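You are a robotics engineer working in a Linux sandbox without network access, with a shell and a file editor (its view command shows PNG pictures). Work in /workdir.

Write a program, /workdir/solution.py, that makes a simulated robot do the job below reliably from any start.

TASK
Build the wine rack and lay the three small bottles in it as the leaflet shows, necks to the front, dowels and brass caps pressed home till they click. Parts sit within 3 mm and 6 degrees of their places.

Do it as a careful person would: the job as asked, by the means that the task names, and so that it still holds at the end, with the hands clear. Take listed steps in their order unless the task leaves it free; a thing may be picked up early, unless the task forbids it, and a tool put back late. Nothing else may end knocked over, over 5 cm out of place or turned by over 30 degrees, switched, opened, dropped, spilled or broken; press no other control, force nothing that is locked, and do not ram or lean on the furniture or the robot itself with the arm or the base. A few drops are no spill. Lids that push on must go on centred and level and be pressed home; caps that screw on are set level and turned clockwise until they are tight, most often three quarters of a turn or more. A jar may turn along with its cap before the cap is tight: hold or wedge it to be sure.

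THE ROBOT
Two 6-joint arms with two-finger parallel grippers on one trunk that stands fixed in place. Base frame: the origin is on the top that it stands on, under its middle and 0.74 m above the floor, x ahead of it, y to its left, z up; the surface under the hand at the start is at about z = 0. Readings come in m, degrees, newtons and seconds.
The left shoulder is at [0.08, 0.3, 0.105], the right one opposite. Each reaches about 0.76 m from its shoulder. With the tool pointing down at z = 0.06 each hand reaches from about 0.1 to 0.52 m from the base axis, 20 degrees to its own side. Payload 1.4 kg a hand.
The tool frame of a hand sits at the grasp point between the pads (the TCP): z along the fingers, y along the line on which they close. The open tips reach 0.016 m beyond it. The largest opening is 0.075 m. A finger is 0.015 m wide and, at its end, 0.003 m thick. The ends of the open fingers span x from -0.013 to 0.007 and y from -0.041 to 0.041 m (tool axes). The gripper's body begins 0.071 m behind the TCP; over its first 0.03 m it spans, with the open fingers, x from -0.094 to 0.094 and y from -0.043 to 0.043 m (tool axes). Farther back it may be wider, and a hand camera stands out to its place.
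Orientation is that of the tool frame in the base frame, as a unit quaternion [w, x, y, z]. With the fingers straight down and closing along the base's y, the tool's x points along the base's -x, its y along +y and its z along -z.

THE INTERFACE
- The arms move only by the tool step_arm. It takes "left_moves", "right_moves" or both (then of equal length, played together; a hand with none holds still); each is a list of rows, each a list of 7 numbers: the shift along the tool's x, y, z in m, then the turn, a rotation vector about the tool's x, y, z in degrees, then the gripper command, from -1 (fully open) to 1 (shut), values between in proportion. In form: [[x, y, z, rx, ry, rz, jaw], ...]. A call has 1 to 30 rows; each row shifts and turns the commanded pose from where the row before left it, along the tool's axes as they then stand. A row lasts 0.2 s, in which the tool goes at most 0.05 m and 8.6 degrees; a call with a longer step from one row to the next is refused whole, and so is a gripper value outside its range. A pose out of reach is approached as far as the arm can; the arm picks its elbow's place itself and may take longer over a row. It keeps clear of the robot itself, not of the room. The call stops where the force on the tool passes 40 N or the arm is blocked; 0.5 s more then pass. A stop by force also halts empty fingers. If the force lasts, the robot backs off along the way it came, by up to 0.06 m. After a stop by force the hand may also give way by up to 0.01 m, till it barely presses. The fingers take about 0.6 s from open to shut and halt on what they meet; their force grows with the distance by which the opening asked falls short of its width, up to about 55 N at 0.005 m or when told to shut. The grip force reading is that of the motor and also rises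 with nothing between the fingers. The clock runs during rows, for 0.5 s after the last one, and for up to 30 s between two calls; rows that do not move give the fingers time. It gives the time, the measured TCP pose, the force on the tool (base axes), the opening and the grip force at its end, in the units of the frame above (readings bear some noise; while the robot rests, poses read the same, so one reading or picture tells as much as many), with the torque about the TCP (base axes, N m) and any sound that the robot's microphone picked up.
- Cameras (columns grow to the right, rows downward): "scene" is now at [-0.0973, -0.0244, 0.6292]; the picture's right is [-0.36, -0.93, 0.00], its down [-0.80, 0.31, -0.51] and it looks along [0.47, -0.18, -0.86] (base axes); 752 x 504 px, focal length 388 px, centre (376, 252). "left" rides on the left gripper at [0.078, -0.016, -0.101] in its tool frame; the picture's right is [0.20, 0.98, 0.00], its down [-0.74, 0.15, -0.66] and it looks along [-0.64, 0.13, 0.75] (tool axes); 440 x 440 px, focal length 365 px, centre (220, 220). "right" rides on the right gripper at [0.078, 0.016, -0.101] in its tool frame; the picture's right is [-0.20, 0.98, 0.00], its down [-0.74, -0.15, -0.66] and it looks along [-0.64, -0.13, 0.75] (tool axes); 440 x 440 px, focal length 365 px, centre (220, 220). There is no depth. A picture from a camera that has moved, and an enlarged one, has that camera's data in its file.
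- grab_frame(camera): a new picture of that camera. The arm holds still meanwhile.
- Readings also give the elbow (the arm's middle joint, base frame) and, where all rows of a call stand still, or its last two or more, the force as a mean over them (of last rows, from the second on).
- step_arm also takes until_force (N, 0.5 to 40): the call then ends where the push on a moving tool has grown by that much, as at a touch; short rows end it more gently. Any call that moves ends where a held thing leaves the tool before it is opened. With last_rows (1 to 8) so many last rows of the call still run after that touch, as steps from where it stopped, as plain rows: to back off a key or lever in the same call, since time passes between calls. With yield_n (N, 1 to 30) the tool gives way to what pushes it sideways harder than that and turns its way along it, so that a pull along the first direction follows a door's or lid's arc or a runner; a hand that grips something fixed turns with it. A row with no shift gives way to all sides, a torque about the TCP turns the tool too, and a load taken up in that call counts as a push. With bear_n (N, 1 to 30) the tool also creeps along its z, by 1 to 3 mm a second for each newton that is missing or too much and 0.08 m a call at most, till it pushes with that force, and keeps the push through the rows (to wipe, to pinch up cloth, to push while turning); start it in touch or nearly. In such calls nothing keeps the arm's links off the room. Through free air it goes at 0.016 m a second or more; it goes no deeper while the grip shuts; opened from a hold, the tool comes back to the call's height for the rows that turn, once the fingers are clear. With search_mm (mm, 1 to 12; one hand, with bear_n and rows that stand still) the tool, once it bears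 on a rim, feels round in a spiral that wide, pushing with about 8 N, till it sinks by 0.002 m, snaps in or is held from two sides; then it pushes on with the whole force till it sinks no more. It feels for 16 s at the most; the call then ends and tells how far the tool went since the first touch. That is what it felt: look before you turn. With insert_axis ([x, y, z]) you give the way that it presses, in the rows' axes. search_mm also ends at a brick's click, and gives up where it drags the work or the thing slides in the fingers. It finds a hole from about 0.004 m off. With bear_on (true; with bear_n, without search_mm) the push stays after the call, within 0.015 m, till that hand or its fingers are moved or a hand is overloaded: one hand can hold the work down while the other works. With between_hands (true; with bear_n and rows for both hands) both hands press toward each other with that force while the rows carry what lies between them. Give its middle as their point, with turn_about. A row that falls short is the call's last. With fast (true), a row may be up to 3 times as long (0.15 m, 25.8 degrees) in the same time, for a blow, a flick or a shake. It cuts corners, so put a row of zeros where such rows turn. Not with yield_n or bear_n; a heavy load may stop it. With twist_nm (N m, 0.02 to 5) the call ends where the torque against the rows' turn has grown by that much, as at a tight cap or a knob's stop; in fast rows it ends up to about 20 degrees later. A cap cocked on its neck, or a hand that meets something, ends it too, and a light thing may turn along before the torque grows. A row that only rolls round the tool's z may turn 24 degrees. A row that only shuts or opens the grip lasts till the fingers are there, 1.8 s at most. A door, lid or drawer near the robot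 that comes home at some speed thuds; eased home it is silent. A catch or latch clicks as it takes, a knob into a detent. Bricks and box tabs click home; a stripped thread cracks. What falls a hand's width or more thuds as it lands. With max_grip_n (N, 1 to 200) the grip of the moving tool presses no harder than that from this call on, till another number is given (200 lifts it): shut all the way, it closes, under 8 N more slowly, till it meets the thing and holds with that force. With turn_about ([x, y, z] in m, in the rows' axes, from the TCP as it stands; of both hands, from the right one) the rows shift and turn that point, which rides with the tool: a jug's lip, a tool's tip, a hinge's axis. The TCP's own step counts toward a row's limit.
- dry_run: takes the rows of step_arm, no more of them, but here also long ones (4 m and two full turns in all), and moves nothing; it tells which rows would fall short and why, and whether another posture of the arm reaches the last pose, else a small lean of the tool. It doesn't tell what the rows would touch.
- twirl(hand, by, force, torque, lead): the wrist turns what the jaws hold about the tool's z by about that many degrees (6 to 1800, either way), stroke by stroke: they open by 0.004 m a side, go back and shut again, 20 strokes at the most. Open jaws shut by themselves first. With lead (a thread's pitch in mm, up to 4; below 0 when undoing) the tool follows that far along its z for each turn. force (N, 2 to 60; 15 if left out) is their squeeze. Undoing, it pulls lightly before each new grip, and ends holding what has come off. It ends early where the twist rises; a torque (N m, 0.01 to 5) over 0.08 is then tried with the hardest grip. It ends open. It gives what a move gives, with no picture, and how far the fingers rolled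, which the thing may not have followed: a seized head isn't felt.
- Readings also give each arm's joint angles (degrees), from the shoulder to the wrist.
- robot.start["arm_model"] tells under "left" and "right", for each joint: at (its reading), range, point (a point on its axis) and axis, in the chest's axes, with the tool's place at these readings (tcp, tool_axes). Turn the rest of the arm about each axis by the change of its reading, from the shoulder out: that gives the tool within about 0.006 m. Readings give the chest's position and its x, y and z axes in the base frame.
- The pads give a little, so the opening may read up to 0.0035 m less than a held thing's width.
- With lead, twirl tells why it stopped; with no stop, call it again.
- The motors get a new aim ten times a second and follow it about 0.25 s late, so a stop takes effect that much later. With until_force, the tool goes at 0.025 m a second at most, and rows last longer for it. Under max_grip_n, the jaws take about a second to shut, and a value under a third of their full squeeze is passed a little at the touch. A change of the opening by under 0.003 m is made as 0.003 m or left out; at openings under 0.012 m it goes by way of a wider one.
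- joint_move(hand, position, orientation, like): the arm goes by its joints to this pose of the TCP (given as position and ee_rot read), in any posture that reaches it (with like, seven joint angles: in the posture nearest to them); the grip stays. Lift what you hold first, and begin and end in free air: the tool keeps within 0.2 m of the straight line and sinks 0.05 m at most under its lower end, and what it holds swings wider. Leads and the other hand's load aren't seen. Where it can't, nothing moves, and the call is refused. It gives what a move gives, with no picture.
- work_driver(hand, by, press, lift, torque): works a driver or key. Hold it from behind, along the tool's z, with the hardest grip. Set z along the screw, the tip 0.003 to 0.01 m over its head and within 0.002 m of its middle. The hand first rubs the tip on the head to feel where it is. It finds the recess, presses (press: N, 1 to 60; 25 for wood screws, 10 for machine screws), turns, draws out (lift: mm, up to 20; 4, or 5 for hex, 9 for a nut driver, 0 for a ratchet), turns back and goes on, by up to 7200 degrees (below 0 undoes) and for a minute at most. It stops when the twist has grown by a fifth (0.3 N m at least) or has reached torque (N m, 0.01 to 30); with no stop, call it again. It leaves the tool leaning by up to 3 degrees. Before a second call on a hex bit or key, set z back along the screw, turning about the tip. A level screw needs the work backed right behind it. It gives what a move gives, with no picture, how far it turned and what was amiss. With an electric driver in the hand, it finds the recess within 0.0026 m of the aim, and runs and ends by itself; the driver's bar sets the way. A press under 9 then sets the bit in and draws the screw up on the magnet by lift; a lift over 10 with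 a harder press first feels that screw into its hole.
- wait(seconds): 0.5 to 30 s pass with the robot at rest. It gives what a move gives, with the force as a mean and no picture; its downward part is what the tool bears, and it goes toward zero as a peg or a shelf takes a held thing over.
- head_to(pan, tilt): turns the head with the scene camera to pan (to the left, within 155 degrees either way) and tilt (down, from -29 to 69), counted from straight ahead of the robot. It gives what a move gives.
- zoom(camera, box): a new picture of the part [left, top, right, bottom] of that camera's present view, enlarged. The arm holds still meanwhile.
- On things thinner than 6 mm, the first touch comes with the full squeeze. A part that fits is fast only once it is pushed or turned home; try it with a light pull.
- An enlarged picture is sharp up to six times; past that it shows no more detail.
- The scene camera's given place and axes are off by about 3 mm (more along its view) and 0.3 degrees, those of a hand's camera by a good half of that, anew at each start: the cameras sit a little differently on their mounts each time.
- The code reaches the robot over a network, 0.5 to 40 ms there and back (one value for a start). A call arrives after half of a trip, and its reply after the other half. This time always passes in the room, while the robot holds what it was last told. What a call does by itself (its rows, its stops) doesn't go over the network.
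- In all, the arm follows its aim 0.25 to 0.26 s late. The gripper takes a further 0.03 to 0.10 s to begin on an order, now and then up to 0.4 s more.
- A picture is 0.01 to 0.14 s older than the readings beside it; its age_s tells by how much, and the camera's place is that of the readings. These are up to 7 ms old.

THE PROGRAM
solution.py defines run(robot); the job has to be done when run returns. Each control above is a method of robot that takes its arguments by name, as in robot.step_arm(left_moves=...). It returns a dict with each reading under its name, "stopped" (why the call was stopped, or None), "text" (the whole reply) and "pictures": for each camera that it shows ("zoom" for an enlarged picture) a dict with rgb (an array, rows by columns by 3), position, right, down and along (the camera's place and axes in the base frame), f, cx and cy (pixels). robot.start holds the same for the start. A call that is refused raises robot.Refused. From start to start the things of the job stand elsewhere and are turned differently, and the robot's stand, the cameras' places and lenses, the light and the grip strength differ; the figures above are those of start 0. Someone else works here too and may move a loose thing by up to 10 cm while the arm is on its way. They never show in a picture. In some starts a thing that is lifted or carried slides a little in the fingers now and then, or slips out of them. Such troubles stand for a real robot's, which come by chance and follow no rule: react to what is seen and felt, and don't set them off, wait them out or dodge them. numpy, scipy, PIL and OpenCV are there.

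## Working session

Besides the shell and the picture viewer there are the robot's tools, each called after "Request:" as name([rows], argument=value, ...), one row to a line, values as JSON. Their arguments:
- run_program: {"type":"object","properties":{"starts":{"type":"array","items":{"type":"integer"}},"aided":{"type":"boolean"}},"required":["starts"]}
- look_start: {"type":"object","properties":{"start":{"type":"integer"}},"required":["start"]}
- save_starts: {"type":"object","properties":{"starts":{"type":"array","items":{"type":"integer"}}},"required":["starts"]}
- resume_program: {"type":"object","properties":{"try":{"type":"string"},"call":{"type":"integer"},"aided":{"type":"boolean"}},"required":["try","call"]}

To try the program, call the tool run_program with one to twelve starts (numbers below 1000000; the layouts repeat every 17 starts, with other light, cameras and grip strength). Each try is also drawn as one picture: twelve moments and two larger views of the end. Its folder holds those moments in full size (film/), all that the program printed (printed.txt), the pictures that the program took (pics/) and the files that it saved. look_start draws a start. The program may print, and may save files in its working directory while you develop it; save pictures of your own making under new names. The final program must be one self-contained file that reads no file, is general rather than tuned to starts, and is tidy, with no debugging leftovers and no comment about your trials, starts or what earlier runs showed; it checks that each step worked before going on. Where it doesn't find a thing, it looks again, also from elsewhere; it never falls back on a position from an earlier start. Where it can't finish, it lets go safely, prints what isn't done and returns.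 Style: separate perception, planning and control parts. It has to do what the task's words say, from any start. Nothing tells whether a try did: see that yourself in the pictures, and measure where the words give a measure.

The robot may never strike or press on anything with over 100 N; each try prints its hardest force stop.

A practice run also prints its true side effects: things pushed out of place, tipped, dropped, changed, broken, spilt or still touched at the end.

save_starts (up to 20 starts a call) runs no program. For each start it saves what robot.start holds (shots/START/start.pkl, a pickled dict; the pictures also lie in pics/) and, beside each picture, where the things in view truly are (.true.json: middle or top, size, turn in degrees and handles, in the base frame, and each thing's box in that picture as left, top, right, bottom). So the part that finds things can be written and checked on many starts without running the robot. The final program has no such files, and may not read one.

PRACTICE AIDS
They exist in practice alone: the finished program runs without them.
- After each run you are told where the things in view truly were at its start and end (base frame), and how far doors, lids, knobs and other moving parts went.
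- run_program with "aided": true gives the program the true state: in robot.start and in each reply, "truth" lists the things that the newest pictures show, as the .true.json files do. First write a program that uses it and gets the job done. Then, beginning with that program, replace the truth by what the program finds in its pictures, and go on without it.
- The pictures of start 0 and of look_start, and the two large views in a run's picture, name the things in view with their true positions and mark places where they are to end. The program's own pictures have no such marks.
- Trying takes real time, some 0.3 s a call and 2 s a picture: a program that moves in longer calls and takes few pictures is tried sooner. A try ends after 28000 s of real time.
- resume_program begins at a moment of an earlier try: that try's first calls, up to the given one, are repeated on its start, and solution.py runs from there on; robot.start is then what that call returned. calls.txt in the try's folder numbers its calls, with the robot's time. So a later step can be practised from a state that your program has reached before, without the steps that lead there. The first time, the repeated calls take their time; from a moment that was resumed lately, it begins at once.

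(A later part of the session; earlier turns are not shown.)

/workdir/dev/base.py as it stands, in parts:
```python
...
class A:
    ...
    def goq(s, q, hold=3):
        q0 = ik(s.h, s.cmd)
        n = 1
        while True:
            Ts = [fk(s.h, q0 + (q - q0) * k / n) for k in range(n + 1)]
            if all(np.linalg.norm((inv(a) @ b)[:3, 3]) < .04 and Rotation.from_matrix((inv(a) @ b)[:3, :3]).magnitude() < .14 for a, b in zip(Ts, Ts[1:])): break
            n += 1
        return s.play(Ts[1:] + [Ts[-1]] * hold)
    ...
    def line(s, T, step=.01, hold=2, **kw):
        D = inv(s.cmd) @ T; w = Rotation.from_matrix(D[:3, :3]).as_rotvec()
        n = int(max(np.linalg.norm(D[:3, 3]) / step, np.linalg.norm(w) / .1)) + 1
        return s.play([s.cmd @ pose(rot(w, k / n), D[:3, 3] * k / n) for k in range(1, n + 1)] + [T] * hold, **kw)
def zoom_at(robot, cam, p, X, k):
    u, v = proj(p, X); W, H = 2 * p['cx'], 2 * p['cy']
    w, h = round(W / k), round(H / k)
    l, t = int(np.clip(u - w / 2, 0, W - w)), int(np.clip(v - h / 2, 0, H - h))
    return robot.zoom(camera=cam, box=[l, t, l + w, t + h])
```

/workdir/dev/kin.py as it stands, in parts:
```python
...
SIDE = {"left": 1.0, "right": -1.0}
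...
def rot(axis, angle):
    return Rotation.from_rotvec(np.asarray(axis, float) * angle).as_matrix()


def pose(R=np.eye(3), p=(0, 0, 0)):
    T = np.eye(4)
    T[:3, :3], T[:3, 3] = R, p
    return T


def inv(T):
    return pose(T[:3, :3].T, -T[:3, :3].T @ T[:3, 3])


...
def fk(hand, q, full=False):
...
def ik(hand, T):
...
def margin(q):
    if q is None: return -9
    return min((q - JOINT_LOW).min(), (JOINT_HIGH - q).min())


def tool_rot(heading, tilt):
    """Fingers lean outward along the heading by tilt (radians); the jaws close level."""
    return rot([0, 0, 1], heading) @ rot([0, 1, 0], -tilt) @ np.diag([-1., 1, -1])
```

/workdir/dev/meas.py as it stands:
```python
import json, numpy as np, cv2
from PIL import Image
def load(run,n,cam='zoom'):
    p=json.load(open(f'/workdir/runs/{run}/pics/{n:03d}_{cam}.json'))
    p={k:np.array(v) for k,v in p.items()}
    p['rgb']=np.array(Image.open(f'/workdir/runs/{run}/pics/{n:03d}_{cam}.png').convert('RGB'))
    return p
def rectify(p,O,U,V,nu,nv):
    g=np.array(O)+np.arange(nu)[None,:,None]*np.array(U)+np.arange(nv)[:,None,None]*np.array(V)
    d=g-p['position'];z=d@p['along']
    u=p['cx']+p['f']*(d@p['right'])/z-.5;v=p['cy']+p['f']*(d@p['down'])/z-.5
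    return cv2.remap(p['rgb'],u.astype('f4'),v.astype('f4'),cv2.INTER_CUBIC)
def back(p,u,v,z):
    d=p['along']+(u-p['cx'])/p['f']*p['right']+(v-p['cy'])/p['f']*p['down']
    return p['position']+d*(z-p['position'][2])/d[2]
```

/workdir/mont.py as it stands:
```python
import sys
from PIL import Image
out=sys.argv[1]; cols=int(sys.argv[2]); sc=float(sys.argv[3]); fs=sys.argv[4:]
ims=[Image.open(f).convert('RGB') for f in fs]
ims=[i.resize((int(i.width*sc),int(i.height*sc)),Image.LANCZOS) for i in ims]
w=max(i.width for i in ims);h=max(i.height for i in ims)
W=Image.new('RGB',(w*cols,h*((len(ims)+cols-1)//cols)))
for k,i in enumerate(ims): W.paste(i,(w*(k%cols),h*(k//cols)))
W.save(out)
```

View /workdir/pics/m.png

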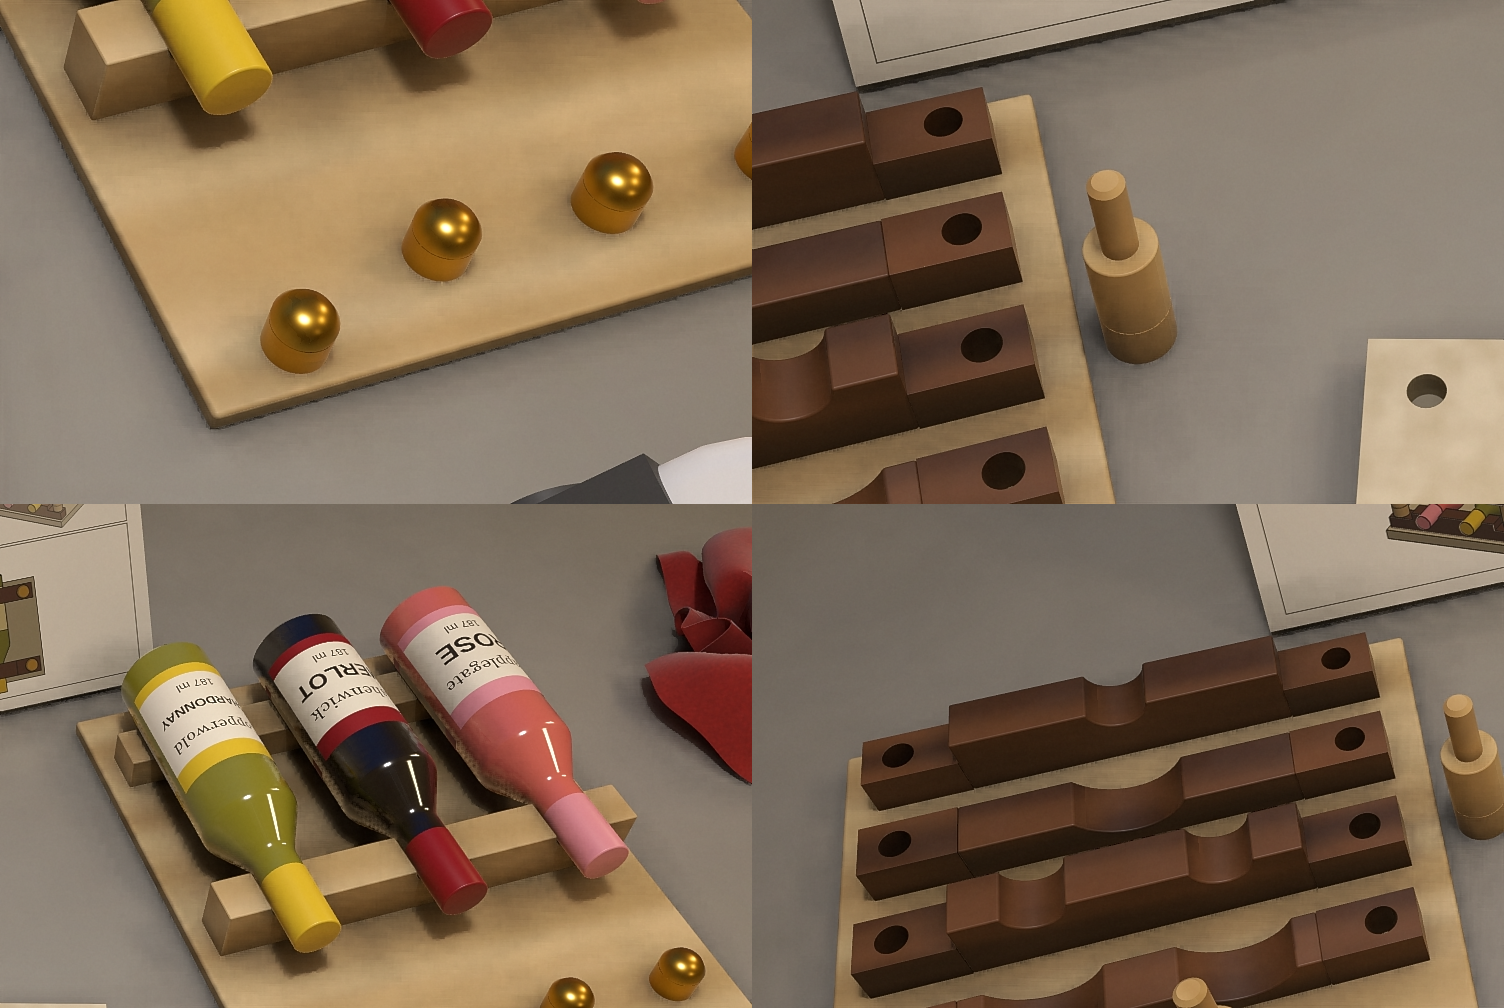

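```bash
cd /workdir/dev; cat > shapes.py <<'EOF'
MM = 0.001


def apply(T, X):
    return np.asarray(X) @ T[:3, :3].T + T[:3, 3]


def unit(v):
    v = np.asarray(v, float)
    return v / np.maximum(np.linalg.norm(v, axis=-1, keepdims=True), 1e-12)


def shift(x=0.0, y=0.0, z=0.0):
    return pose(p=(x, y, z))


def twist(v):
    """The pose of a small motion: three shifts and a rotation vector."""
    return pose(cv2.Rodrigues(np.asarray(v[3:6], float))[0], v[:3])


def untwist(T):
    return np.r_[T[:3, 3], Rotation.from_matrix(T[:3, :3]).as_rotvec()]


def line_samples(a, b, step):
    a, b = np.asarray(a, float), np.asarray(b, float)
    n = max(1, int(round(np.linalg.norm(b - a) / step)))
    k = (np.arange(n)[:, None] + 0.5) / n
    return a + (b - a) * k, np.tile(unit(b - a), (n, 1))


def circle_samples(centre, radius, step):
    n = max(12, int(round(2 * np.pi * radius / step)))
    a = (np.arange(n) + 0.5) * 2 * np.pi / n
    out = np.c_[np.cos(a), np.sin(a), np.zeros(n)]
    return np.asarray(centre) + radius * out, np.c_[-out[:, 1], out[:, 0], out[:, 2]], out


class Shape:
    """A solid made of boxes (low, high) and upright cylinders (radius, bottom, top)."""
    boxes = ()
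    cylinders = ()

    def hides(self, eye, X, slack=0.5 * MM):
        """Which of the points X the solid covers as seen from the eye (own frame)."""
        d = eye - X
        d = np.where(np.abs(d) < 1e-9, 1e-9, d)
        hit = np.zeros(len(X), bool)
        for low, high in self.boxes:
            a, b = (np.add(low, slack) - X) / d, (np.subtract(high, slack) - X) / d
            hit |= np.maximum(np.minimum(a, b).max(1), 0) < np.minimum(np.maximum(a, b).min(1), 1)
        for radius, bottom, top in self.cylinders:
            dd, dx = (d[:, :2] ** 2).sum(1), (d[:, :2] * X[:, :2]).sum(1)
            root = np.sqrt(np.maximum(dx * dx - dd * ((X[:, :2] ** 2).sum(1) - (radius - slack) ** 2), 0))
            a, b = (bottom + slack - X[:, 2]) / d[:, 2], (top - slack - X[:, 2]) / d[:, 2]
            hit |= (np.maximum(np.maximum((-dx - root) / dd, np.minimum(a, b)), 0)
                    < np.minimum(np.minimum((-dx + root) / dd, np.maximum(a, b)), 1))
        return hit

    def distance(self, X):
        """Signed distance of points (own frame) from the solid."""
        best = np.full(X.shape[:-1], np.inf)
        gaps = [np.maximum(np.asarray(low) - X, X - np.asarray(high)) for low, high in self.boxes]
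        gaps += [np.stack([np.hypot(X[..., 0], X[..., 1]) - r, np.maximum(a - X[..., 2], X[..., 2] - b)], -1)
                 for r, a, b in self.cylinders]
        for gap in gaps:
            best = np.minimum(best, np.linalg.norm(np.maximum(gap, 0), axis=-1) + np.minimum(gap.max(-1), 0))
        return best

    def outline(self, eye, step):
        """Visible edge points, their tangents and their weights (own frame)."""
        X, D, W = zip(*self.edges(eye, step))
        W = np.concatenate([np.full(len(x), w) for x, w in zip(X, W)])
        X, D = np.concatenate(X), np.concatenate(D)
        seen = ~self.hides(eye, X)
        return X[seen], D[seen], W[seen]


class Turned(Shape):
    """A body of revolution about z; its profile is a list of (radius, z, weight as a crease) in mm."""

    def __init__(self, profile, cylinders):
        self.profile = np.array(profile, float) * [MM, MM, 1]
        self.cylinders = np.array(cylinders, float) * MM
        side = np.diff(self.profile[:, :2], axis=0)
        self.normals = unit(np.c_[side[:, 1], -side[:, 0]])
        self.radius, self.length = self.profile[:, 0].max(), self.profile[:, 1].max()
        self.low, self.high = np.array([-self.radius, -self.radius, 0]), np.array([self.radius, self.radius, self.length])

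    def edges(self, eye, step):
        reach, bearing = np.hypot(eye[0], eye[1]) + 1e-9, np.arctan2(eye[1], eye[0])
        for (r0, z0, _), (r1, z1, _), (nr, nz) in zip(self.profile, self.profile[1:], self.normals):
            c = (nr * r0 - nz * (eye[2] - z0)) / (nr * reach) if abs(nr) > 1e-6 else 2
            if abs(c) < 1 and np.hypot(r1 - r0, z1 - z0) > 0.4 * step:
                for a in bearing + np.arccos(c) * np.array([-1, 1]):
                    u = np.array([np.cos(a), np.sin(a)])
                    yield *line_samples([*(r0 * u), z0], [*(r1 * u), z1], step), 1.0
        for (r, z, crease), below, above in zip(self.profile[1:-1], self.normals, self.normals[1:]):
            X, D, out = circle_samples([0, 0, z], r, step)
            sight = unit(eye - X)
            view = np.c_[(sight * out).sum(1), sight[:, 2]]
            a, b = view @ below > 0, view @ above > 0
            if below[0] * above[1] - below[1] * above[0] > 1e-6:
                yield X[a != b], D[a != b], 1.0
            if crease:
                yield X[a & b], D[a & b], crease


class Bar(Shape):
    """A side profile (x, z) drawn out along y, with upright holes (x, y, top, radius); all in mm."""

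    def __init__(self, profile, width, boxes, holes=(), bottom=0.3):
        self.profile, self.half = np.array(profile, float) * MM, width / 2 * MM
        self.boxes = [([x0 * MM, -self.half, 0], [x1 * MM, self.half, top * MM]) for x0, x1, top in boxes]
        self.holes, self.bottom = np.array(holes, float).reshape(-1, 4) * MM, bottom
        (x0, _), (x1, top) = self.profile.min(0), self.profile.max(0)
        self.low, self.high = np.array([x0, -self.half, 0]), np.array([x1, self.half, top])

    def edges(self, eye, step):
        P = self.profile
        Q = np.roll(P, -1, axis=0)
        normal = unit(np.c_[Q[:, 1] - P[:, 1], P[:, 0] - Q[:, 0]])
        front = ((eye[[0, 2]] - P) * normal).sum(1) > 0
        for i, (p, q) in enumerate(zip(P, Q)):
            for y in (-self.half, self.half):
                side = (eye[1] - y) * y > 0
                if side or front[i]:
                    weight = self.bottom if i == 0 and not front[0] else 0.6 if side and front[i] else 1.0
                    yield *line_samples([p[0], y, p[1]], [q[0], y, q[1]], step), weight
            if (front[i] or front[i - 1]) and normal[i] @ normal[i - 1] < 0.8:
                weight = self.bottom if i < 2 and not front[0] else 0.6 if front[i] and front[i - 1] else 1.0
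                yield *line_samples([p[0], -self.half, p[1]], [p[0], self.half, p[1]], step), weight
        for x, y, top, radius in self.holes:
            if not 0 < eye[2] < top:
                yield *circle_samples([x, y, top if eye[2] > 0 else 0], radius, step * 0.6)[:2], 1.0


def rail_shape(height, notches, depth, radius, hole=7.0, pitch=97.0):
    top = [(110, 20)] + ([(73, 20), (73, height)] if height > 20 else [])
    half = np.arccos(1 - depth / radius)
    boxes, edge = [(-110, 110, min(20, height - depth))], 73 if height > 20 else 110
    for x in notches:
        top += [(x + radius * np.sin(a), height - depth + radius * (1 - np.cos(a))) for a in np.linspace(half, -half, 9)]
        boxes.append((x + radius * np.sin(half), edge, height))
        edge = x - radius * np.sin(half)
    boxes.append((-73 if height > 20 else -110, edge, height))
    top += ([(-73, height), (-73, 20)] if height > 20 else []) + [(-110, 20)]
    return Bar([(-110, 0), (110, 0)] + top, 24, boxes, [(-pitch, 0, 20, hole), (pitch, 0, 20, hole)])
EOF
cat > view.py <<'EOF'
class View:
    """A picture with its camera: T takes camera coordinates (right, down, along) to the base frame."""

    def __init__(self, picture):
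        self.rgb = np.asarray(picture["rgb"])
        self.f, self.c = float(picture["f"]), np.array([picture["cx"], picture["cy"]], float) - 0.5
        u, _, vt = np.linalg.svd(np.c_[picture["right"], picture["down"], picture["along"]])
        self.T = pose(u @ vt, picture["position"])
        self.size = np.array(self.rgb.shape[1::-1])
        self.tone = np.log(self.rgb.astype(np.float32) + 14)
        self._slopes = {}

    def pixels(self, P):
        """Pixels of points given in camera coordinates."""
        return self.c + self.f * P[..., :2] / np.maximum(P[..., 2:], 1e-3)

    def project(self, X):
        return self.pixels(apply(inv(self.T), X))

    def rays(self, uv):
        uv = np.asarray(uv, float)
        return np.concatenate([(uv - self.c) / self.f, np.ones_like(uv[..., :1])], -1) @ self.T[:3, :3].T

    def on_plane(self, uv, z):
        d = self.rays(uv)
        return self.T[:3, 3] + d * ((z - self.T[2, 3]) / d[..., 2:])

    def inside(self, uv, border=3):
        return ((uv >= border) & (uv <= self.size - 1 - border)).all(-1)

    def slopes(self, blur):
        """The colour gradients, scaled so that a step of height 1 gives 1."""
        if blur not in self._slopes:
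            smooth = cv2.GaussianBlur(self.tone, (0, 0), blur)
            gain = np.sqrt(2 * np.pi * (blur ** 2 + 0.6)) / 8
            self._slopes[blur] = [cv2.Sobel(smooth, cv2.CV_32F, a, 1 - a, scale=gain) for a in (1, 0)]
        return self._slopes[blur]


def sample(image, uv):
    flat = np.ascontiguousarray(uv, np.float32).reshape(-1, 2)
    count = len(flat)
    flat = np.vstack([flat, np.zeros((-count % 1024 + (1024 if count == 0 else 0), 2), np.float32)]).reshape(-1, 1024, 2)
    out = cv2.remap(image, flat, None, cv2.INTER_LINEAR, borderMode=cv2.BORDER_REPLICATE)
    return out.reshape(-1, *image.shape[2:])[:count].reshape(*np.shape(uv)[:-1], *image.shape[2:])


def contrast(view, uv, normal, blur):
    """The height of the colour step across edges with these normals, less what runs the other way."""
    gx, gy = (sample(g, uv) for g in view.slopes(blur))
    nx, ny = normal[..., :1], normal[..., 1:]
    across, along = gx * nx + gy * ny, gy * nx - gx * ny

    def size(g):
        mean = g.mean(-1)
        return np.sqrt(mean ** 2 + 3 * ((g - mean[..., None]) ** 2).sum(-1))
    return np.maximum(size(across) - size(along), 0)


def visible_edges(view, shape, M, others=(), spacing=5.0):
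    """Edge points of a shape at M (camera frame) that the picture shows; others are (shape, pose) that may cover them."""
    eye = inv(M)[:3, 3]
    reach = np.linalg.norm(eye - np.clip(eye, shape.low, shape.high))
    X, D, W = shape.outline(eye, max(spacing * reach / view.f, np.max(shape.high - shape.low) / 150))
    P = apply(M, X)
    uv = view.pixels(P)
    keep = view.inside(uv) & (P[:, 2] > 0.02)
    for other, N in others:
        if keep.any():
            back = inv(N)
            keep[keep] = ~other.hides(back[:3, 3], apply(back, P[keep]), slack=other.slack)
    X, P, uv, W = X[keep], P[keep], uv[keep], W[keep]
    along = (view.pixels(P + 1e-4 * D[keep] @ M[:3, :3].T) - uv) * P[:, 2:] / (1e-4 * view.f)
    W = W * np.clip(np.linalg.norm(along, axis=1) * 1.5, 0.1, 1)
    along = unit(along)
    return X, uv, np.c_[-along[:, 1], along[:, 0]], W


def match_edges(view, uv, normal, span):
    """For each edge point, the offset along its normal to the likeliest edge within span pixels, and its strength."""
    blur = 1.0 if span < 7 else 1.6 if span < 16 else 3.0
    offsets = np.linspace(-span, span, 2 * int(min(span * 1.5, 18)) + 1)
    along = np.c_[normal[:, 1], -normal[:, 0]]
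    spots = uv[:, None] + offsets[None, :, None] * normal[:, None]
    c = sum(contrast(view, spots + k * blur * along[:, None], normal[:, None], blur) for k in (-1, 1)) / 2
    peak = (c[:, 1:-1] >= c[:, :-2]) & (c[:, 1:-1] > c[:, 2:])
    merit = peak * c[:, 1:-1] / (c[:, 1:-1] + 0.2) * np.exp(-0.8 * (offsets[1:-1] / span) ** 2)
    rows, best = np.arange(len(uv)), merit.argmax(1) + 1
    a, b, d = c[rows, best - 1], c[rows, best], c[rows, best + 1]
    fine = np.clip(0.5 * (a - d) / np.minimum(a - 2 * b + d, -1e-9), -0.5, 0.5)
    return offsets[best] + fine * (offsets[1] - offsets[0]), b * peak[rows, best - 1]


def fit(model, sigma, spans, start=None, extra=None):
    """Fits parameters (prior: zero with spread sigma) so that model edges lie on picture edges.

    model(p) lists (view, shape, pose in the camera frame, what may cover it); spans are the search
    widths of the rounds in metres. Gives the parameters, their covariance and each entry's support.
    """
    sigma = np.asarray(sigma, float)
    p = np.zeros(len(sigma)) if start is None else np.array(start, float)
    info, support = np.diag(sigma ** -2), []
    for span in spans:
        found = []
        for view, shape, M, others in model(p):
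            X, uv, normal, W = visible_edges(view, shape, M, others)
            scale = view.f / np.median(apply(M, X)[:, 2]) if len(X) else 1.0
            reach = max(span * scale, 2.5)
            offset, strength = match_edges(view, uv, normal, reach) if len(X) else (W, W)
            found.append((X, (uv * normal).sum(1) + offset, normal, W, strength ** 2 / (strength ** 2 + 0.08 ** 2),
                          np.full(len(X), reach), np.full(len(X), np.hypot(0.5, 0.12 * MM * scale))))

        def residuals(p):
            return np.concatenate([(view.pixels(apply(M, f[0])) * f[2]).sum(1) - f[1]
                                   for (view, _, M, _), f in zip(model(p), found)])
        W, clear, reach, noise = (np.concatenate([f[k] for f in found]) for k in (3, 4, 5, 6))
        share = np.concatenate([np.full(len(f[0]), 1 / (1 + len(f[0]) / 40)) for f in found])
        r = residuals(p)
        J = np.stack([(residuals(p + 1e-5 * e) - r) / 1e-5 for e in np.eye(len(p))], 1)
        step = np.zeros(len(p))
        for tight in (0.6, 0.4, 0.25, 0.25):
            width = np.maximum(tight * reach, 1.5 * noise)
            w = W * clear * share / noise ** 2 / (1 + ((r + J @ step) / width) ** 2) ** 2
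            info = J.T @ (J * w[:, None]) + np.diag(sigma ** -2)
            step = -np.linalg.solve(info, J.T @ (w * r) + p / sigma ** 2)
        p = p + step
        good = W * clear * np.exp(-0.5 * ((r + J @ step) / (2.5 * noise)) ** 2)
        cuts = np.cumsum([len(f[0]) for f in found])[:-1]
        support = [(g.sum() / max(w.sum(), 1e-9), w.sum()) for g, w in zip(np.split(good, cuts), np.split(W, cuts))]
    return p, np.linalg.inv(info), support
EOF
cat > lib0.py <<'EOF'
import cv2
exec(open('/workdir/dev/kin.py').read()); exec(open('/workdir/dev/shapes.py').read()); exec(open('/workdir/dev/view.py').read())
from meas import *
Shape.slack=0.0
np.set_printoptions(precision=4,suppress=True,linewidth=170)
def flat(x,y,z,yaw): return pose(rot([0,0,1],yaw),[x,y,z])
def draw(view,entries,k=1):
    im=cv2.resize(view.rgb,None,fx=k,fy=k,interpolation=cv2.INTER_CUBIC)
    for v,shape,M,others in entries:
        if v is view:
            for u in visible_edges(v,shape,M,others,spacing=6/k)[1]:
                u=np.round((u+.5)*k-.5).astype(int); im[u[1],u[0]]=(0,255,255)
    return im
def plinth_shape(hx=97,hy=62,r=6.5):
    return Bar([(-115,0),(115,0),(115,16),(-115,16)],160,[(-115,115,16)],[(a*hx,b*hy,16,r) for a in(-1,1) for b in(-1,1)])
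EOF
cat > m1.py <<'EOF'
from lib0 import *
R='005_start0'
v=View(load(R,19))
pl=plinth_shape(); pl.holes=pl.holes[:0]
T0=flat(.203,-.131,0,np.radians(-17))
mod=lambda p:[(v,pl,inv(v.T)@T0@twist(p),[])]
p,C,s=fit(mod,[.01,.01,.01,.02,.02,.03],[.008,.005,.003,.002,.001,.001]);print(p,np.sqrt(np.diag(C)),s)
T=T0@twist(p)
def circ(v,T,x,y,z,r):
    for span in (12,6,3,3):
        X,D,o=circle_samples([x,y,z],r,r/10);uv=v.project(apply(T,X));n=unit(v.project(apply(T,X+D*1e-4))-uv)@[[0,1],[-1,0]]
        off,st=match_edges(v,uv,n,span);d=v.rays(uv+n*off[:,None])@T[:3,:3];e=apply(inv(T),v.T[:3,3]);P=e+d*((z-e[2])/d[:,2:])
        from scipy.optimize import least_squares
        x,y,r=least_squares(lambda q:(np.hypot(P[:,0]-q[0],P[:,1]-q[1])-q[2])*1e3,[x,y,r],loss='cauchy',f_scale=.2).x
    return np.array([x,y,r])*1e3
for a in(-1,1):
    for b in (-1,1): print(circ(v,T,a*.097,b*.06,.016,.0065))
ims=[]
v=View(load(R,23))
for x,sh in [(.457,rail_shape(32,[0],8,12)),(.409,rail_shape(20,[0],9,27)),(.361,rail_shape(32,[36,-36],8,12))]:
    T0=flat(x,.125,.009,np.radians(-90));sh.holes=sh.holes[:0]
    mod=lambda p:[(v,sh,inv(v.T)@T0@twist(p),[])]
    p,C,s=fit(mod,[.01,.01,.0005,.002,.002,.03],[.006,.005,.003,.002,.001,.001]);print(p,s)
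    T=T0@twist(p);print(circ(v,T,.096,0,.02,.007),circ(v,T,-.096,0,.02,.007))
    P=load(R,23);im=rectify(P,apply(T,[-.12,-.012,.04]),T[:3,0]/6000,-T[:3,2]/6000,1440,250)
    for k in range(0,1440,60): cv2.line(im,(k,0),(k,250),(0,255,255) if k==720 else (90,200,200),1) if k%120==0 else cv2.line(im,(k,0),(k,12),(0,255,255),1)
    for k in range(0,250,60): im[k,::4]=(0,255,255)
    ims.append(im)
Image.fromarray(np.vstack(ims)).save('/workdir/pics/m2.png')
EOF
python3 m1.py
```

```text
[ 0.0005  0.0021 -0.0062  0.002   0.0044 -0.0054] [0.0005 0.0001 0.0004 0.0041 0.0062 0.0008] [(np.float64(0.9685124152913687), np.float64(261.0))]
[-94.969  -60.0194   6.3659]
[-94.979   60.027    6.3759]
[ 94.9802 -59.9979   6.3018]
[94.9664 60.0489  6.3192]
[ 0.0003 -0.0048 -0.0001 -0.0002  0.     -0.0032] [(np.float64(0.5570435783316771), np.float64(280.18101071012615))]
[92.9823  0.2645  6.3913] [-95.2309   0.2029   6.4102]
[ 0.0002 -0.0006  0.     -0.     -0.0001  0.035 ] [(np.float64(0.31420121732934175), np.float64(252.47155288620593))]
[93.3258 -4.0191  8.9556] [-95.1539   0.2361   6.4247]
[ 0.0001 -0.0034 -0.0001 -0.0001  0.0001 -0.0025] [(np.float64(0.5300373471125646), np.float64(317.80366091708333))]
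[93.1635  0.0753  6.4384] [-95.2186   0.0291   6.4542]
```

View /workdir/pics/m2.png

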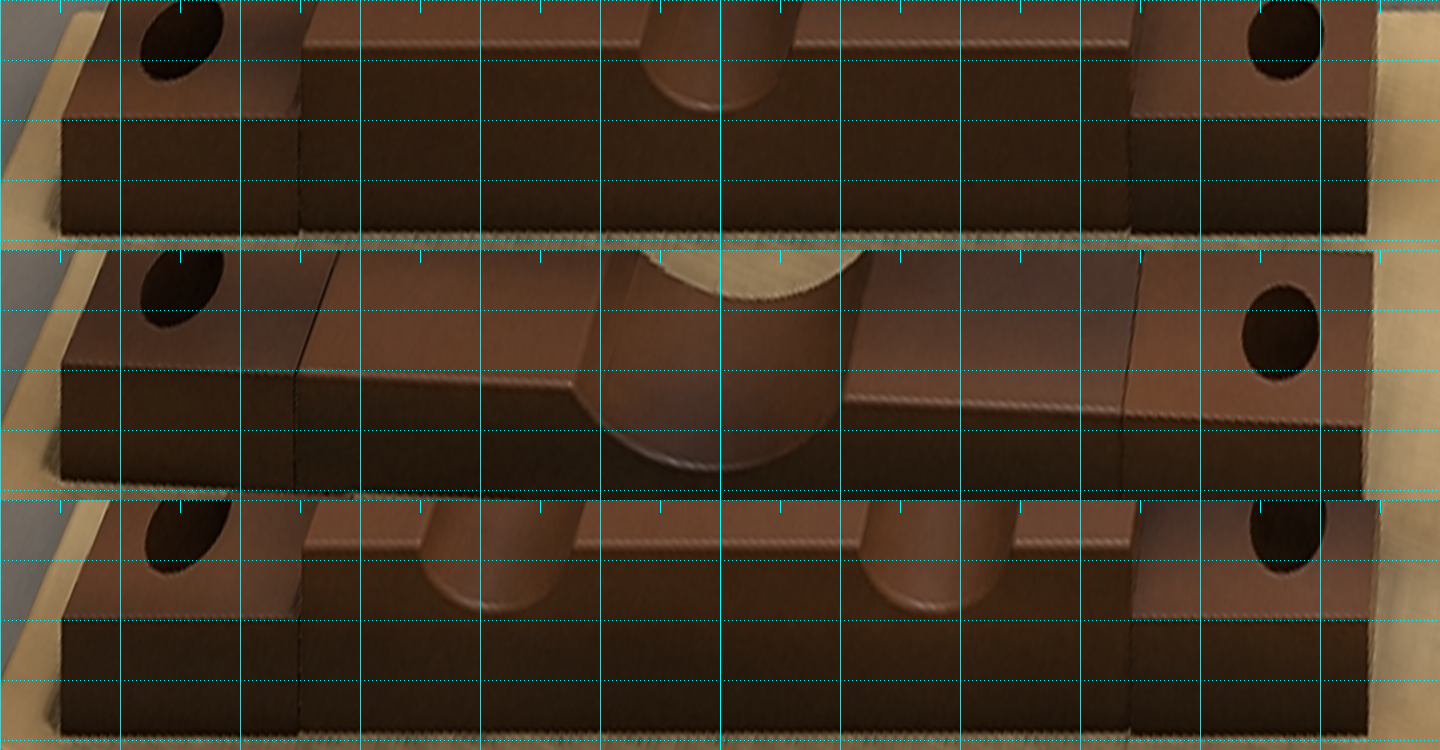

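```bash
cd /workdir/dev; sed -i 's/hole=7.0, pitch=97.0/hole=6.5, pitch=95.0/; s/73/70/g' shapes.py; sed -i 's/hx=97,hy=62,r=6.5/hx=95,hy=60,r=6.3/' lib0.py; cat > m2.py <<'EOF'
from lib0 import *
from scipy.optimize import minimize
R='005_start0'
V={n:View(load(R,n)) for n in range(11,25)}
pl=plinth_shape()
rails=[(.457,rail_shape(32,[0],11,13)),(.409,rail_shape(20,[0],13,27)),(.361,rail_shape(32,[37,-37],11,13)),(.313,rail_shape(20,[37,-37],13,27))]
def mod(p):
    E=twist(p[:6]);out=[(V[19],pl,inv(V[19].T@E)@flat(.203+p[6],-.131+p[7],0,np.radians(-17)+p[8]),[])]
    for n in (22,23):
        Ms=[(s,inv(V[n].T@E)@flat(x,.125,.009,-np.pi/2)) for x,s in rails]
        out+=[(V[n],s,M,[m for m in Ms if m[0] is not s]) for s,M in Ms]
    return out
p,C,s=fit(mod,[.004,.004,.006,.006,.006,.006,.0005,.0005,.01],[.006,.005,.003,.002,.001,.001]);print(p,np.round(s,2).T)
E=twist(p[:6]);np.save('E5.npy',E)
for v in V.values(): v.T=v.T@E
def score(items,blur):
    t=0
    for v,sh,T in items:
        X,uv,n,W=visible_edges(v,sh,inv(v.T)@T,spacing=2)
        c=contrast(v,uv,n,blur);t+=(W*c/(c+.15)).sum()/W.sum()
    return t/len(items)
def post(d): 
    h,rp,ch,seam=d
    return Turned([(0,0,0),(12,0,1),(12,seam,.5),(12,h,1),(rp,h,.5),(rp,83-ch,.5),(rp-ch,83,.5),(0,83,0)],[(12,0,h),(rp,h,83-ch)])
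def dowel(d):
    r,ch=d
    return Turned([(0,0,0),(r,20,0),(r,48-ch,.5),(r-ch,48,.5),(0,48,0)],[(r,0,48-ch)])
def cap(d):
    r,h,e=d
    return Turned([(0,0,0),(r,0,1),(r,h,.5)]+[(r*np.cos(a)**e,h+(22-h)*np.sin(a)**e,0) for a in np.linspace(0,np.pi/2,10)[1:-1]]+[(0,22,0)],[(r,0,h)])
def bottle(d):
    a,b,rn,c,l0,l1,l2,l3=d
    return Turned([(0,0,0),(26,0,1),(26,l0,1),(26,l1,1),(26,l2,1),(26,l3,1),(26,a,0),(rn,b,0),(rn,c,1),(rn,190,1),(0,190,0)],[(26,0,a),(rn,a,190)])
ims=[]
def go(mk,d0,st,inst,crop):
    def f(x,blur):
        sh=mk(x[:len(d0)]*st+d0);return -score([(V[n],sh,shift(*(x[len(d0)+2*i:len(d0)+2*i+2]*1e-3))@T) for i,(n,T) in enumerate(inst)],blur)
    x=np.zeros(len(d0)+2*len(inst))
    for blur in (4,2,1): 
        r=minimize(f,x,args=(blur,),method='Nelder-Mead',options=dict(initial_simplex=x+np.vstack([0*x,np.eye(len(x))*blur/3]),maxfev=500));x=r.x
    print(mk.__name__,x[:len(d0)]*st+d0,x[len(d0):],r.fun)
    n,T=inst[0];v=V[n];T=shift(*(x[len(d0):len(d0)+2]*1e-3))@T;sh=mk(x[:len(d0)]*st+d0)
    k=500//crop;im=draw(v,[(v,sh,inv(v.T)@T,[])],k);u=(v.project(apply(T,[0,0,sh.length/2]))*k).astype(int)
    ims.append(cv2.getRectSubPix(im,(375,500),(float(u[0]),float(u[1]))))
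go(post,np.array([51,6,1.5,15.]),np.array([1.5,.3,.5,1.5]),[(20,flat(.371,-.019,0,0)),(21,flat(.263,.156,.009,0)),(21,flat(.263,.218,.009,0))],250)
go(dowel,np.array([6,1.]),np.array([.3,.5]),[(21,flat(.212,.156,.011,0)),(21,flat(.212,.218,.011,0))],100)
go(cap,np.array([10.5,12,1.]),np.array([.3,1,.1]),[(16,flat(.223,-.394,.009,0)),(16,flat(.223,-.456,.009,0))],100)
B=lambda y:pose(rot([0,1,0],-np.pi/2),[.47,y,.043])
go(bottle,np.array([115,145,11,157,15,25,75,85.]),np.array([2,2,.4,1,1,1,1,1]),[(13,B(-.345)),(15,B(-.505))],500)
Image.fromarray(np.hstack(ims)).save('/workdir/pics/m2.png')
P=load(R,11);src=np.float32([[274,240],[484,198],[501,345],[296,389]]);dst=np.float32([[0,0],[230,0],[230,160],[0,160]])*3+[30,90]
im=cv2.warpPerspective(P['rgb'],cv2.getPerspectiveTransform(src,dst.astype('f4')),(750,660),flags=cv2.INTER_CUBIC)
for k in range(0,660,30): im[k,::5]=(0,255,255)
Image.fromarray(im).save('/workdir/pics/m.png')
EOF
time python3 m2.py
```

```text
[ 0.0012 -0.0001 -0.0058  0.0055  0.0015 -0.0011  0.0002 -0.0005 -0.0055] [[  0.97   0.9    0.92   0.9    0.85   0.89   0.92   0.9    0.87]
 [373.   157.09 296.93 378.1  341.42 334.74 296.93 378.1  210.54]]
post [49.575   5.9528  1.8225 16.9106] [ 0.2474 -0.0083  0.1759  0.1715  0.2041  0.1916] -0.6994754037236698
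dowel [5.8759 1.5517] [-0.0681  0.0452 -0.0417  0.0961] -0.5331354404606383
cap [10.2055 14.7103  0.9268] [ 0.0787 -0.0875  0.0959 -0.184 ] -0.8153307216726386
bottle [112.695  139.1302  11.9575 151.4839  18.3658  25.3082  77.3982  88.579 ] [-1.2694 -0.1114 -1.264  -0.2932] -0.6882258695856126
real	0m12.630s
user	0m12.557s
sys	0m0.288s
```

View /workdir/pics/m2.png

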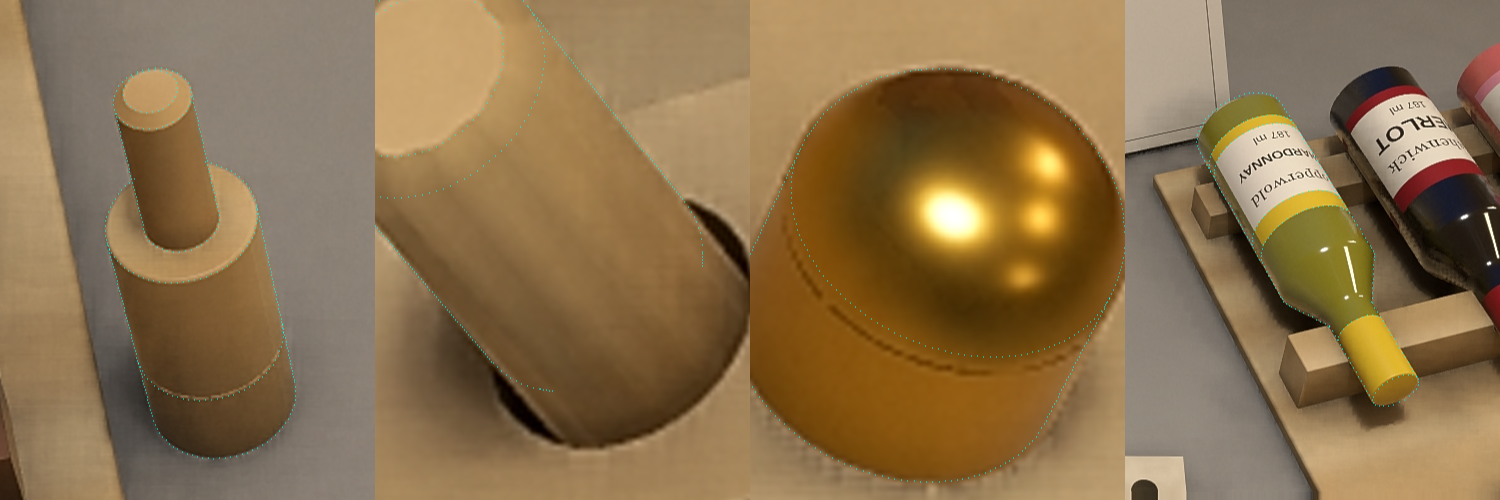

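View /workdir/pics/m.png

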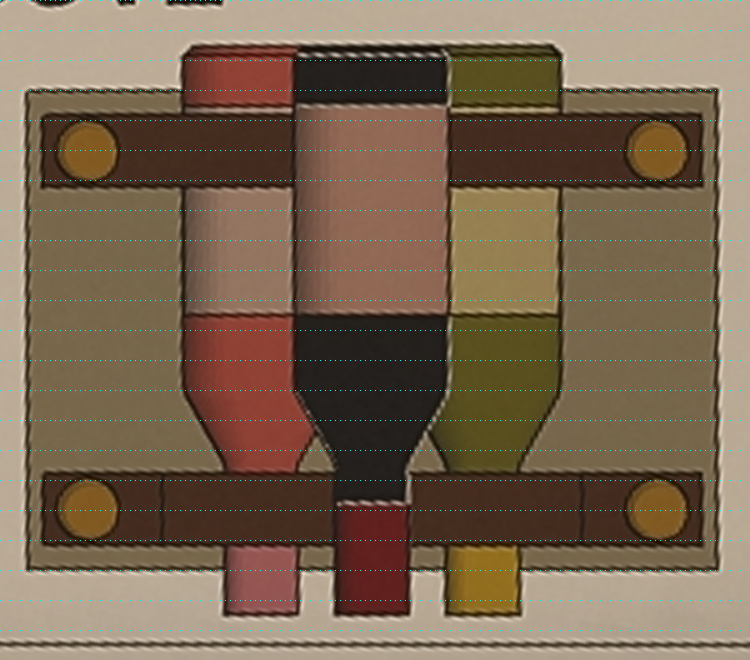

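```bash
cd /workdir
cd dev; cat > logger.py <<'EOF'

import pickle, cv2


class Logged:
    def __init__(self, robot):
        self._r, self.start, self.Refused, self.n = robot, robot.start, robot.Refused, 0
        self._f = open("log.pkl", "wb")
        self._put("start", {}, robot.start)

    def _put(self, name, kw, r):
        r = dict(r)
        r["pictures"] = {c: {k: v for k, v in p.items() if k != "rgb"} for c, p in r.get("pictures", {}).items()}
        pickle.dump((self.n, name, kw, r), self._f); self._f.flush()

    def __getattr__(self, name):
        def call(**kw):
            r = getattr(self._r, name)(**kw)
            self.n += 1
            self._put(name, kw, r)
            return r
        return call
EOF
cat >> meas.py <<'EOF'
import pickle,glob,os
def readlog(run):
    d=glob.glob(f'/workdir/runs/{run}*')[0];out=[]
    f=open(d+'/log.pkl','rb')
    while True:
        try: out.append(pickle.load(f))
        except Exception: break
    files=[x for x in sorted(glob.glob(d+'/pics/*.png'),key=lambda s:(int(os.path.basename(s).split('_')[0]),s)) if not os.path.basename(x).startswith('000')]
    k=0
    for n,name,kw,r in out[1:]:
        for c,p in r['pictures'].items():
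            while k<len(files) and not files[k].endswith(f'_{c}.png'): k+=1
            if k<len(files): p['file']=files[k];k+=1
    return out
def pic(p):
    p=dict(p);p['rgb']=np.array(Image.open(p['file']).convert('RGB'));return p
EOF
cat > e3.py <<'EOF'

def run(robot):
    robot = Logged(robot)
    L, R = A(robot, 'left'), A(robot, 'right')
    rad = np.radians
    rng = np.random.default_rng(1)
    R.goq(rad([0, 0, 80, 60, 90, 0])); R.goq(rad([-95, 0, 80, 60, 90, 0])); R.goq(rad([-95, 50, 30, 70, 90, 0]))
    L.goq(rad([0, -20, 100, 70, 90, 0]))
    robot.head_to(pan=-17, tilt=50)
    p = robot.grab_frame(camera='scene')['pictures']['scene']
    for X, k in [((.3, -.42, .02), 2.5), ((.203, -.131, .016), 3.4), ((.33, .125, .02), 2.4)]:
        zoom_at(robot, 'scene', p, X, k)
    R.goq(rad([-95, 0, 80, 60, 90, 0])); R.goq(rad([0, 0, 80, 60, 90, 0]))
    for arm, spots, n in [(R, [(.203, -.131), (.26, -.15), (.36, .06), (.36, -.42), (.3, .1)], 36), (L, [(.38, .15), (.3, .1), (.23, -.06)], 18)]:
        done = 0
        while done < n:
            c = np.r_[spots[done * len(spots) // n], .02] + rng.normal(0, .015, 3) * [1, 1, 0]
            az = np.arctan2(c[1] - .3 * SIDE[arm.h], c[0] - .06)
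            Rt = tool_rot(az + rng.uniform(-1.5, 1.5), rng.uniform(-.5, .5)) @ rot([1, 0, 0], rng.normal(0, .2))
            along = Rt @ [-.64, .13 * SIDE[arm.h], .755]
            T = pose(Rt, c - along * rng.uniform(.18, .33) - Rt @ [.078, 0, -.101])
            q = ik(arm.h, T)
            if margin(q) < .08 or q[2] < .6 or T[2, 3] < .125 or (T @ [.094, 0, -.101, 1])[2] < .14 or np.hypot(T[0, 3] - .06, T[1, 3] - .3 * SIDE[arm.h]) < .2 or T[0, 3] < .15 or q[1] < -.6: continue
            q0 = ik(arm.h, arm.cmd)
            if min(fk(arm.h, q0 + (q - q0) * k)[2, 3] for k in np.linspace(0, 1, 20)) < .115: continue
            arm.goq(q, hold=5); robot.grab_frame(camera=arm.h)
            if done % 6 == 0:
                for s in (1, -1):
                    arm.goq(q + s * .07 * np.array([1, -1, -1, 1, 1, 1]) * [1, .5, .5, 1, 1, 1], hold=3); arm.goq(q, hold=5); robot.grab_frame(camera=arm.h)
            done += 1
        if arm is R: R.goq(rad([0, 0, 80, 60, 90, 0]))
EOF
cat kin.py logger.py base.py e3.py > ../solution.py
```

```text
(no output)
```

Request:
run_program(starts=[0,17])

```text
start 0: the program ran to its end; ended at 282 s after 176 calls; force stops 0; side effects: none; picture: runs/006_start0/film.png
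truly, at the start (base frame, m): limestone plinth middle [0.203, -0.131, 0.008], turned -17.0 degrees; rack post middle [0.263, 0.218, 0.051], turned -90.0 degrees; rack post middle [0.263, 0.156, 0.051], turned -90.0 degrees; rack post middle [0.263, 0.094, 0.051], turned -90.0 degrees; rack post middle [0.371, -0.019, 0.042], turned 98.0 degrees; two bottle back rail middle [0.313, 0.125, 0.019], turned -90.0 degrees; two bottle neck rail middle [0.361, 0.125, 0.025], turned -90.0 degrees; one bottle back rail middle [0.409, 0.125, 0.019], turned -90.0 degrees; one bottle neck rail middle [0.457, 0.125, 0.025], turned -90.0 degrees; small merlot bottle middle [0.375, -0.425, 0.043], turned -90.0 degrees; small chardonnay bottle middle [0.375, -0.345, 0.043], turned -90.0 degrees; beech dowel middle [0.212, 0.218, 0.035], turned -90.0 degrees; brass post cap middle [0.206, -0.335, 0.02], turned -15.0 degrees; beech dowel middle [0.212, 0.156, 0.035], turned -90.0 degrees; beech dowel middle [0.212, 0.094, 0.035], turned -90.0 degrees; beech dowel middle [0.212, 0.032, 0.035], turned -90.0 degrees
truly, at the end (base frame, m): limestone plinth middle [0.203, -0.131, 0.008], turned -17.0 degrees; rack post middle [0.263, 0.218, 0.051], turned -90.0 degrees; rack post middle [0.263, 0.156, 0.051], turned -90.0 degrees; rack post middle [0.263, 0.094, 0.051], turned -90.0 degrees; rack post middle [0.371, -0.019, 0.042], turned 98.0 degrees; two bottle back rail middle [0.313, 0.125, 0.019], turned -90.0 degrees; two bottle neck rail middle [0.361, 0.125, 0.025], turned -90.0 degrees; one bottle back rail middle [0.409, 0.125, 0.019], turned -90.0 degrees; one bottle neck rail middle [0.457, 0.125, 0.025], turned -90.0 degrees; small merlot bottle middle [0.375, -0.425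, 0.043], turned -90.0 degrees; small rose bottle middle [0.375, -0.505, 0.043], turned -90.0 degrees; small chardonnay bottle middle [0.375, -0.345, 0.043], turned -90.0 degrees; beech dowel middle [0.212, 0.218, 0.035], turned -90.0 degrees; brass post cap middle [0.206, -0.335, 0.02], turned -15.0 degrees; beech dowel middle [0.212, 0.156, 0.035], turned -90.0 degrees; brass post cap middle [0.223, -0.394, 0.02], turned -90.0 degrees

start 17: the program ran to its end; ended at 285 s after 176 calls; force stops 0; side effects: none; picture: runs/006_start17/film.png
truly, at the start (base frame, m): limestone plinth middle [0.203, -0.131, 0.008], turned -17.0 degrees; rack post middle [0.263, 0.218, 0.051], turned -90.0 degrees; rack post middle [0.263, 0.156, 0.051], turned -90.0 degrees; rack post middle [0.263, 0.094, 0.051], turned -90.0 degrees; rack post middle [0.371, -0.019, 0.042], turned 98.0 degrees; two bottle back rail middle [0.313, 0.125, 0.019], turned -90.0 degrees; two bottle neck rail middle [0.361, 0.125, 0.025], turned -90.0 degrees; one bottle back rail middle [0.409, 0.125, 0.019], turned -90.0 degrees; one bottle neck rail middle [0.457, 0.125, 0.025], turned -90.0 degrees; small merlot bottle middle [0.375, -0.425, 0.043], turned -90.0 degrees; small chardonnay bottle middle [0.375, -0.345, 0.043], turned -90.0 degrees; beech dowel middle [0.212, 0.218, 0.035], turned -90.0 degrees; brass post cap middle [0.206, -0.335, 0.02], turned -15.0 degrees; beech dowel middle [0.212, 0.156, 0.035], turned -90.0 degrees; beech dowel middle [0.212, 0.094, 0.035], turned -90.0 degrees; beech dowel middle [0.212, 0.032, 0.035], turned -90.0 degrees
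truly, at the end (base frame, m): limestone plinth middle [0.203, -0.131, 0.008], turned -17.0 degrees; rack post middle [0.263, 0.218, 0.051], turned -90.0 degrees; rack post middle [0.263, 0.156, 0.051], turned -90.0 degrees; rack post middle [0.263, 0.094, 0.051], turned -90.0 degrees; rack post middle [0.371, -0.019, 0.042], turned 98.0 degrees; two bottle back rail middle [0.313, 0.125, 0.019], turned -90.0 degrees; two bottle neck rail middle [0.361, 0.125, 0.025], turned -90.0 degrees; one bottle back rail middle [0.409, 0.125, 0.019], turned -90.0 degrees; one bottle neck rail middle [0.457, 0.125, 0.025], turned -90.0 degrees; small merlot bottle middle [0.375, -0.425, 0.043], turned -90.0 degrees; small rose bottle middle [0.375, -0.505, 0.043], turned -90.0 degrees; small chardonnay bottle middle [0.375, -0.345, 0.043], turned -90.0 degrees; beech dowel middle [0.212, 0.218, 0.035], turned -90.0 degrees; brass post cap middle [0.206, -0.335, 0.02], turned -15.0 degrees; beech dowel middle [0.212, 0.156, 0.035], turned -90.0 degrees; brass post cap middle [0.223, -0.394, 0.02], turned -90.0 degrees
```

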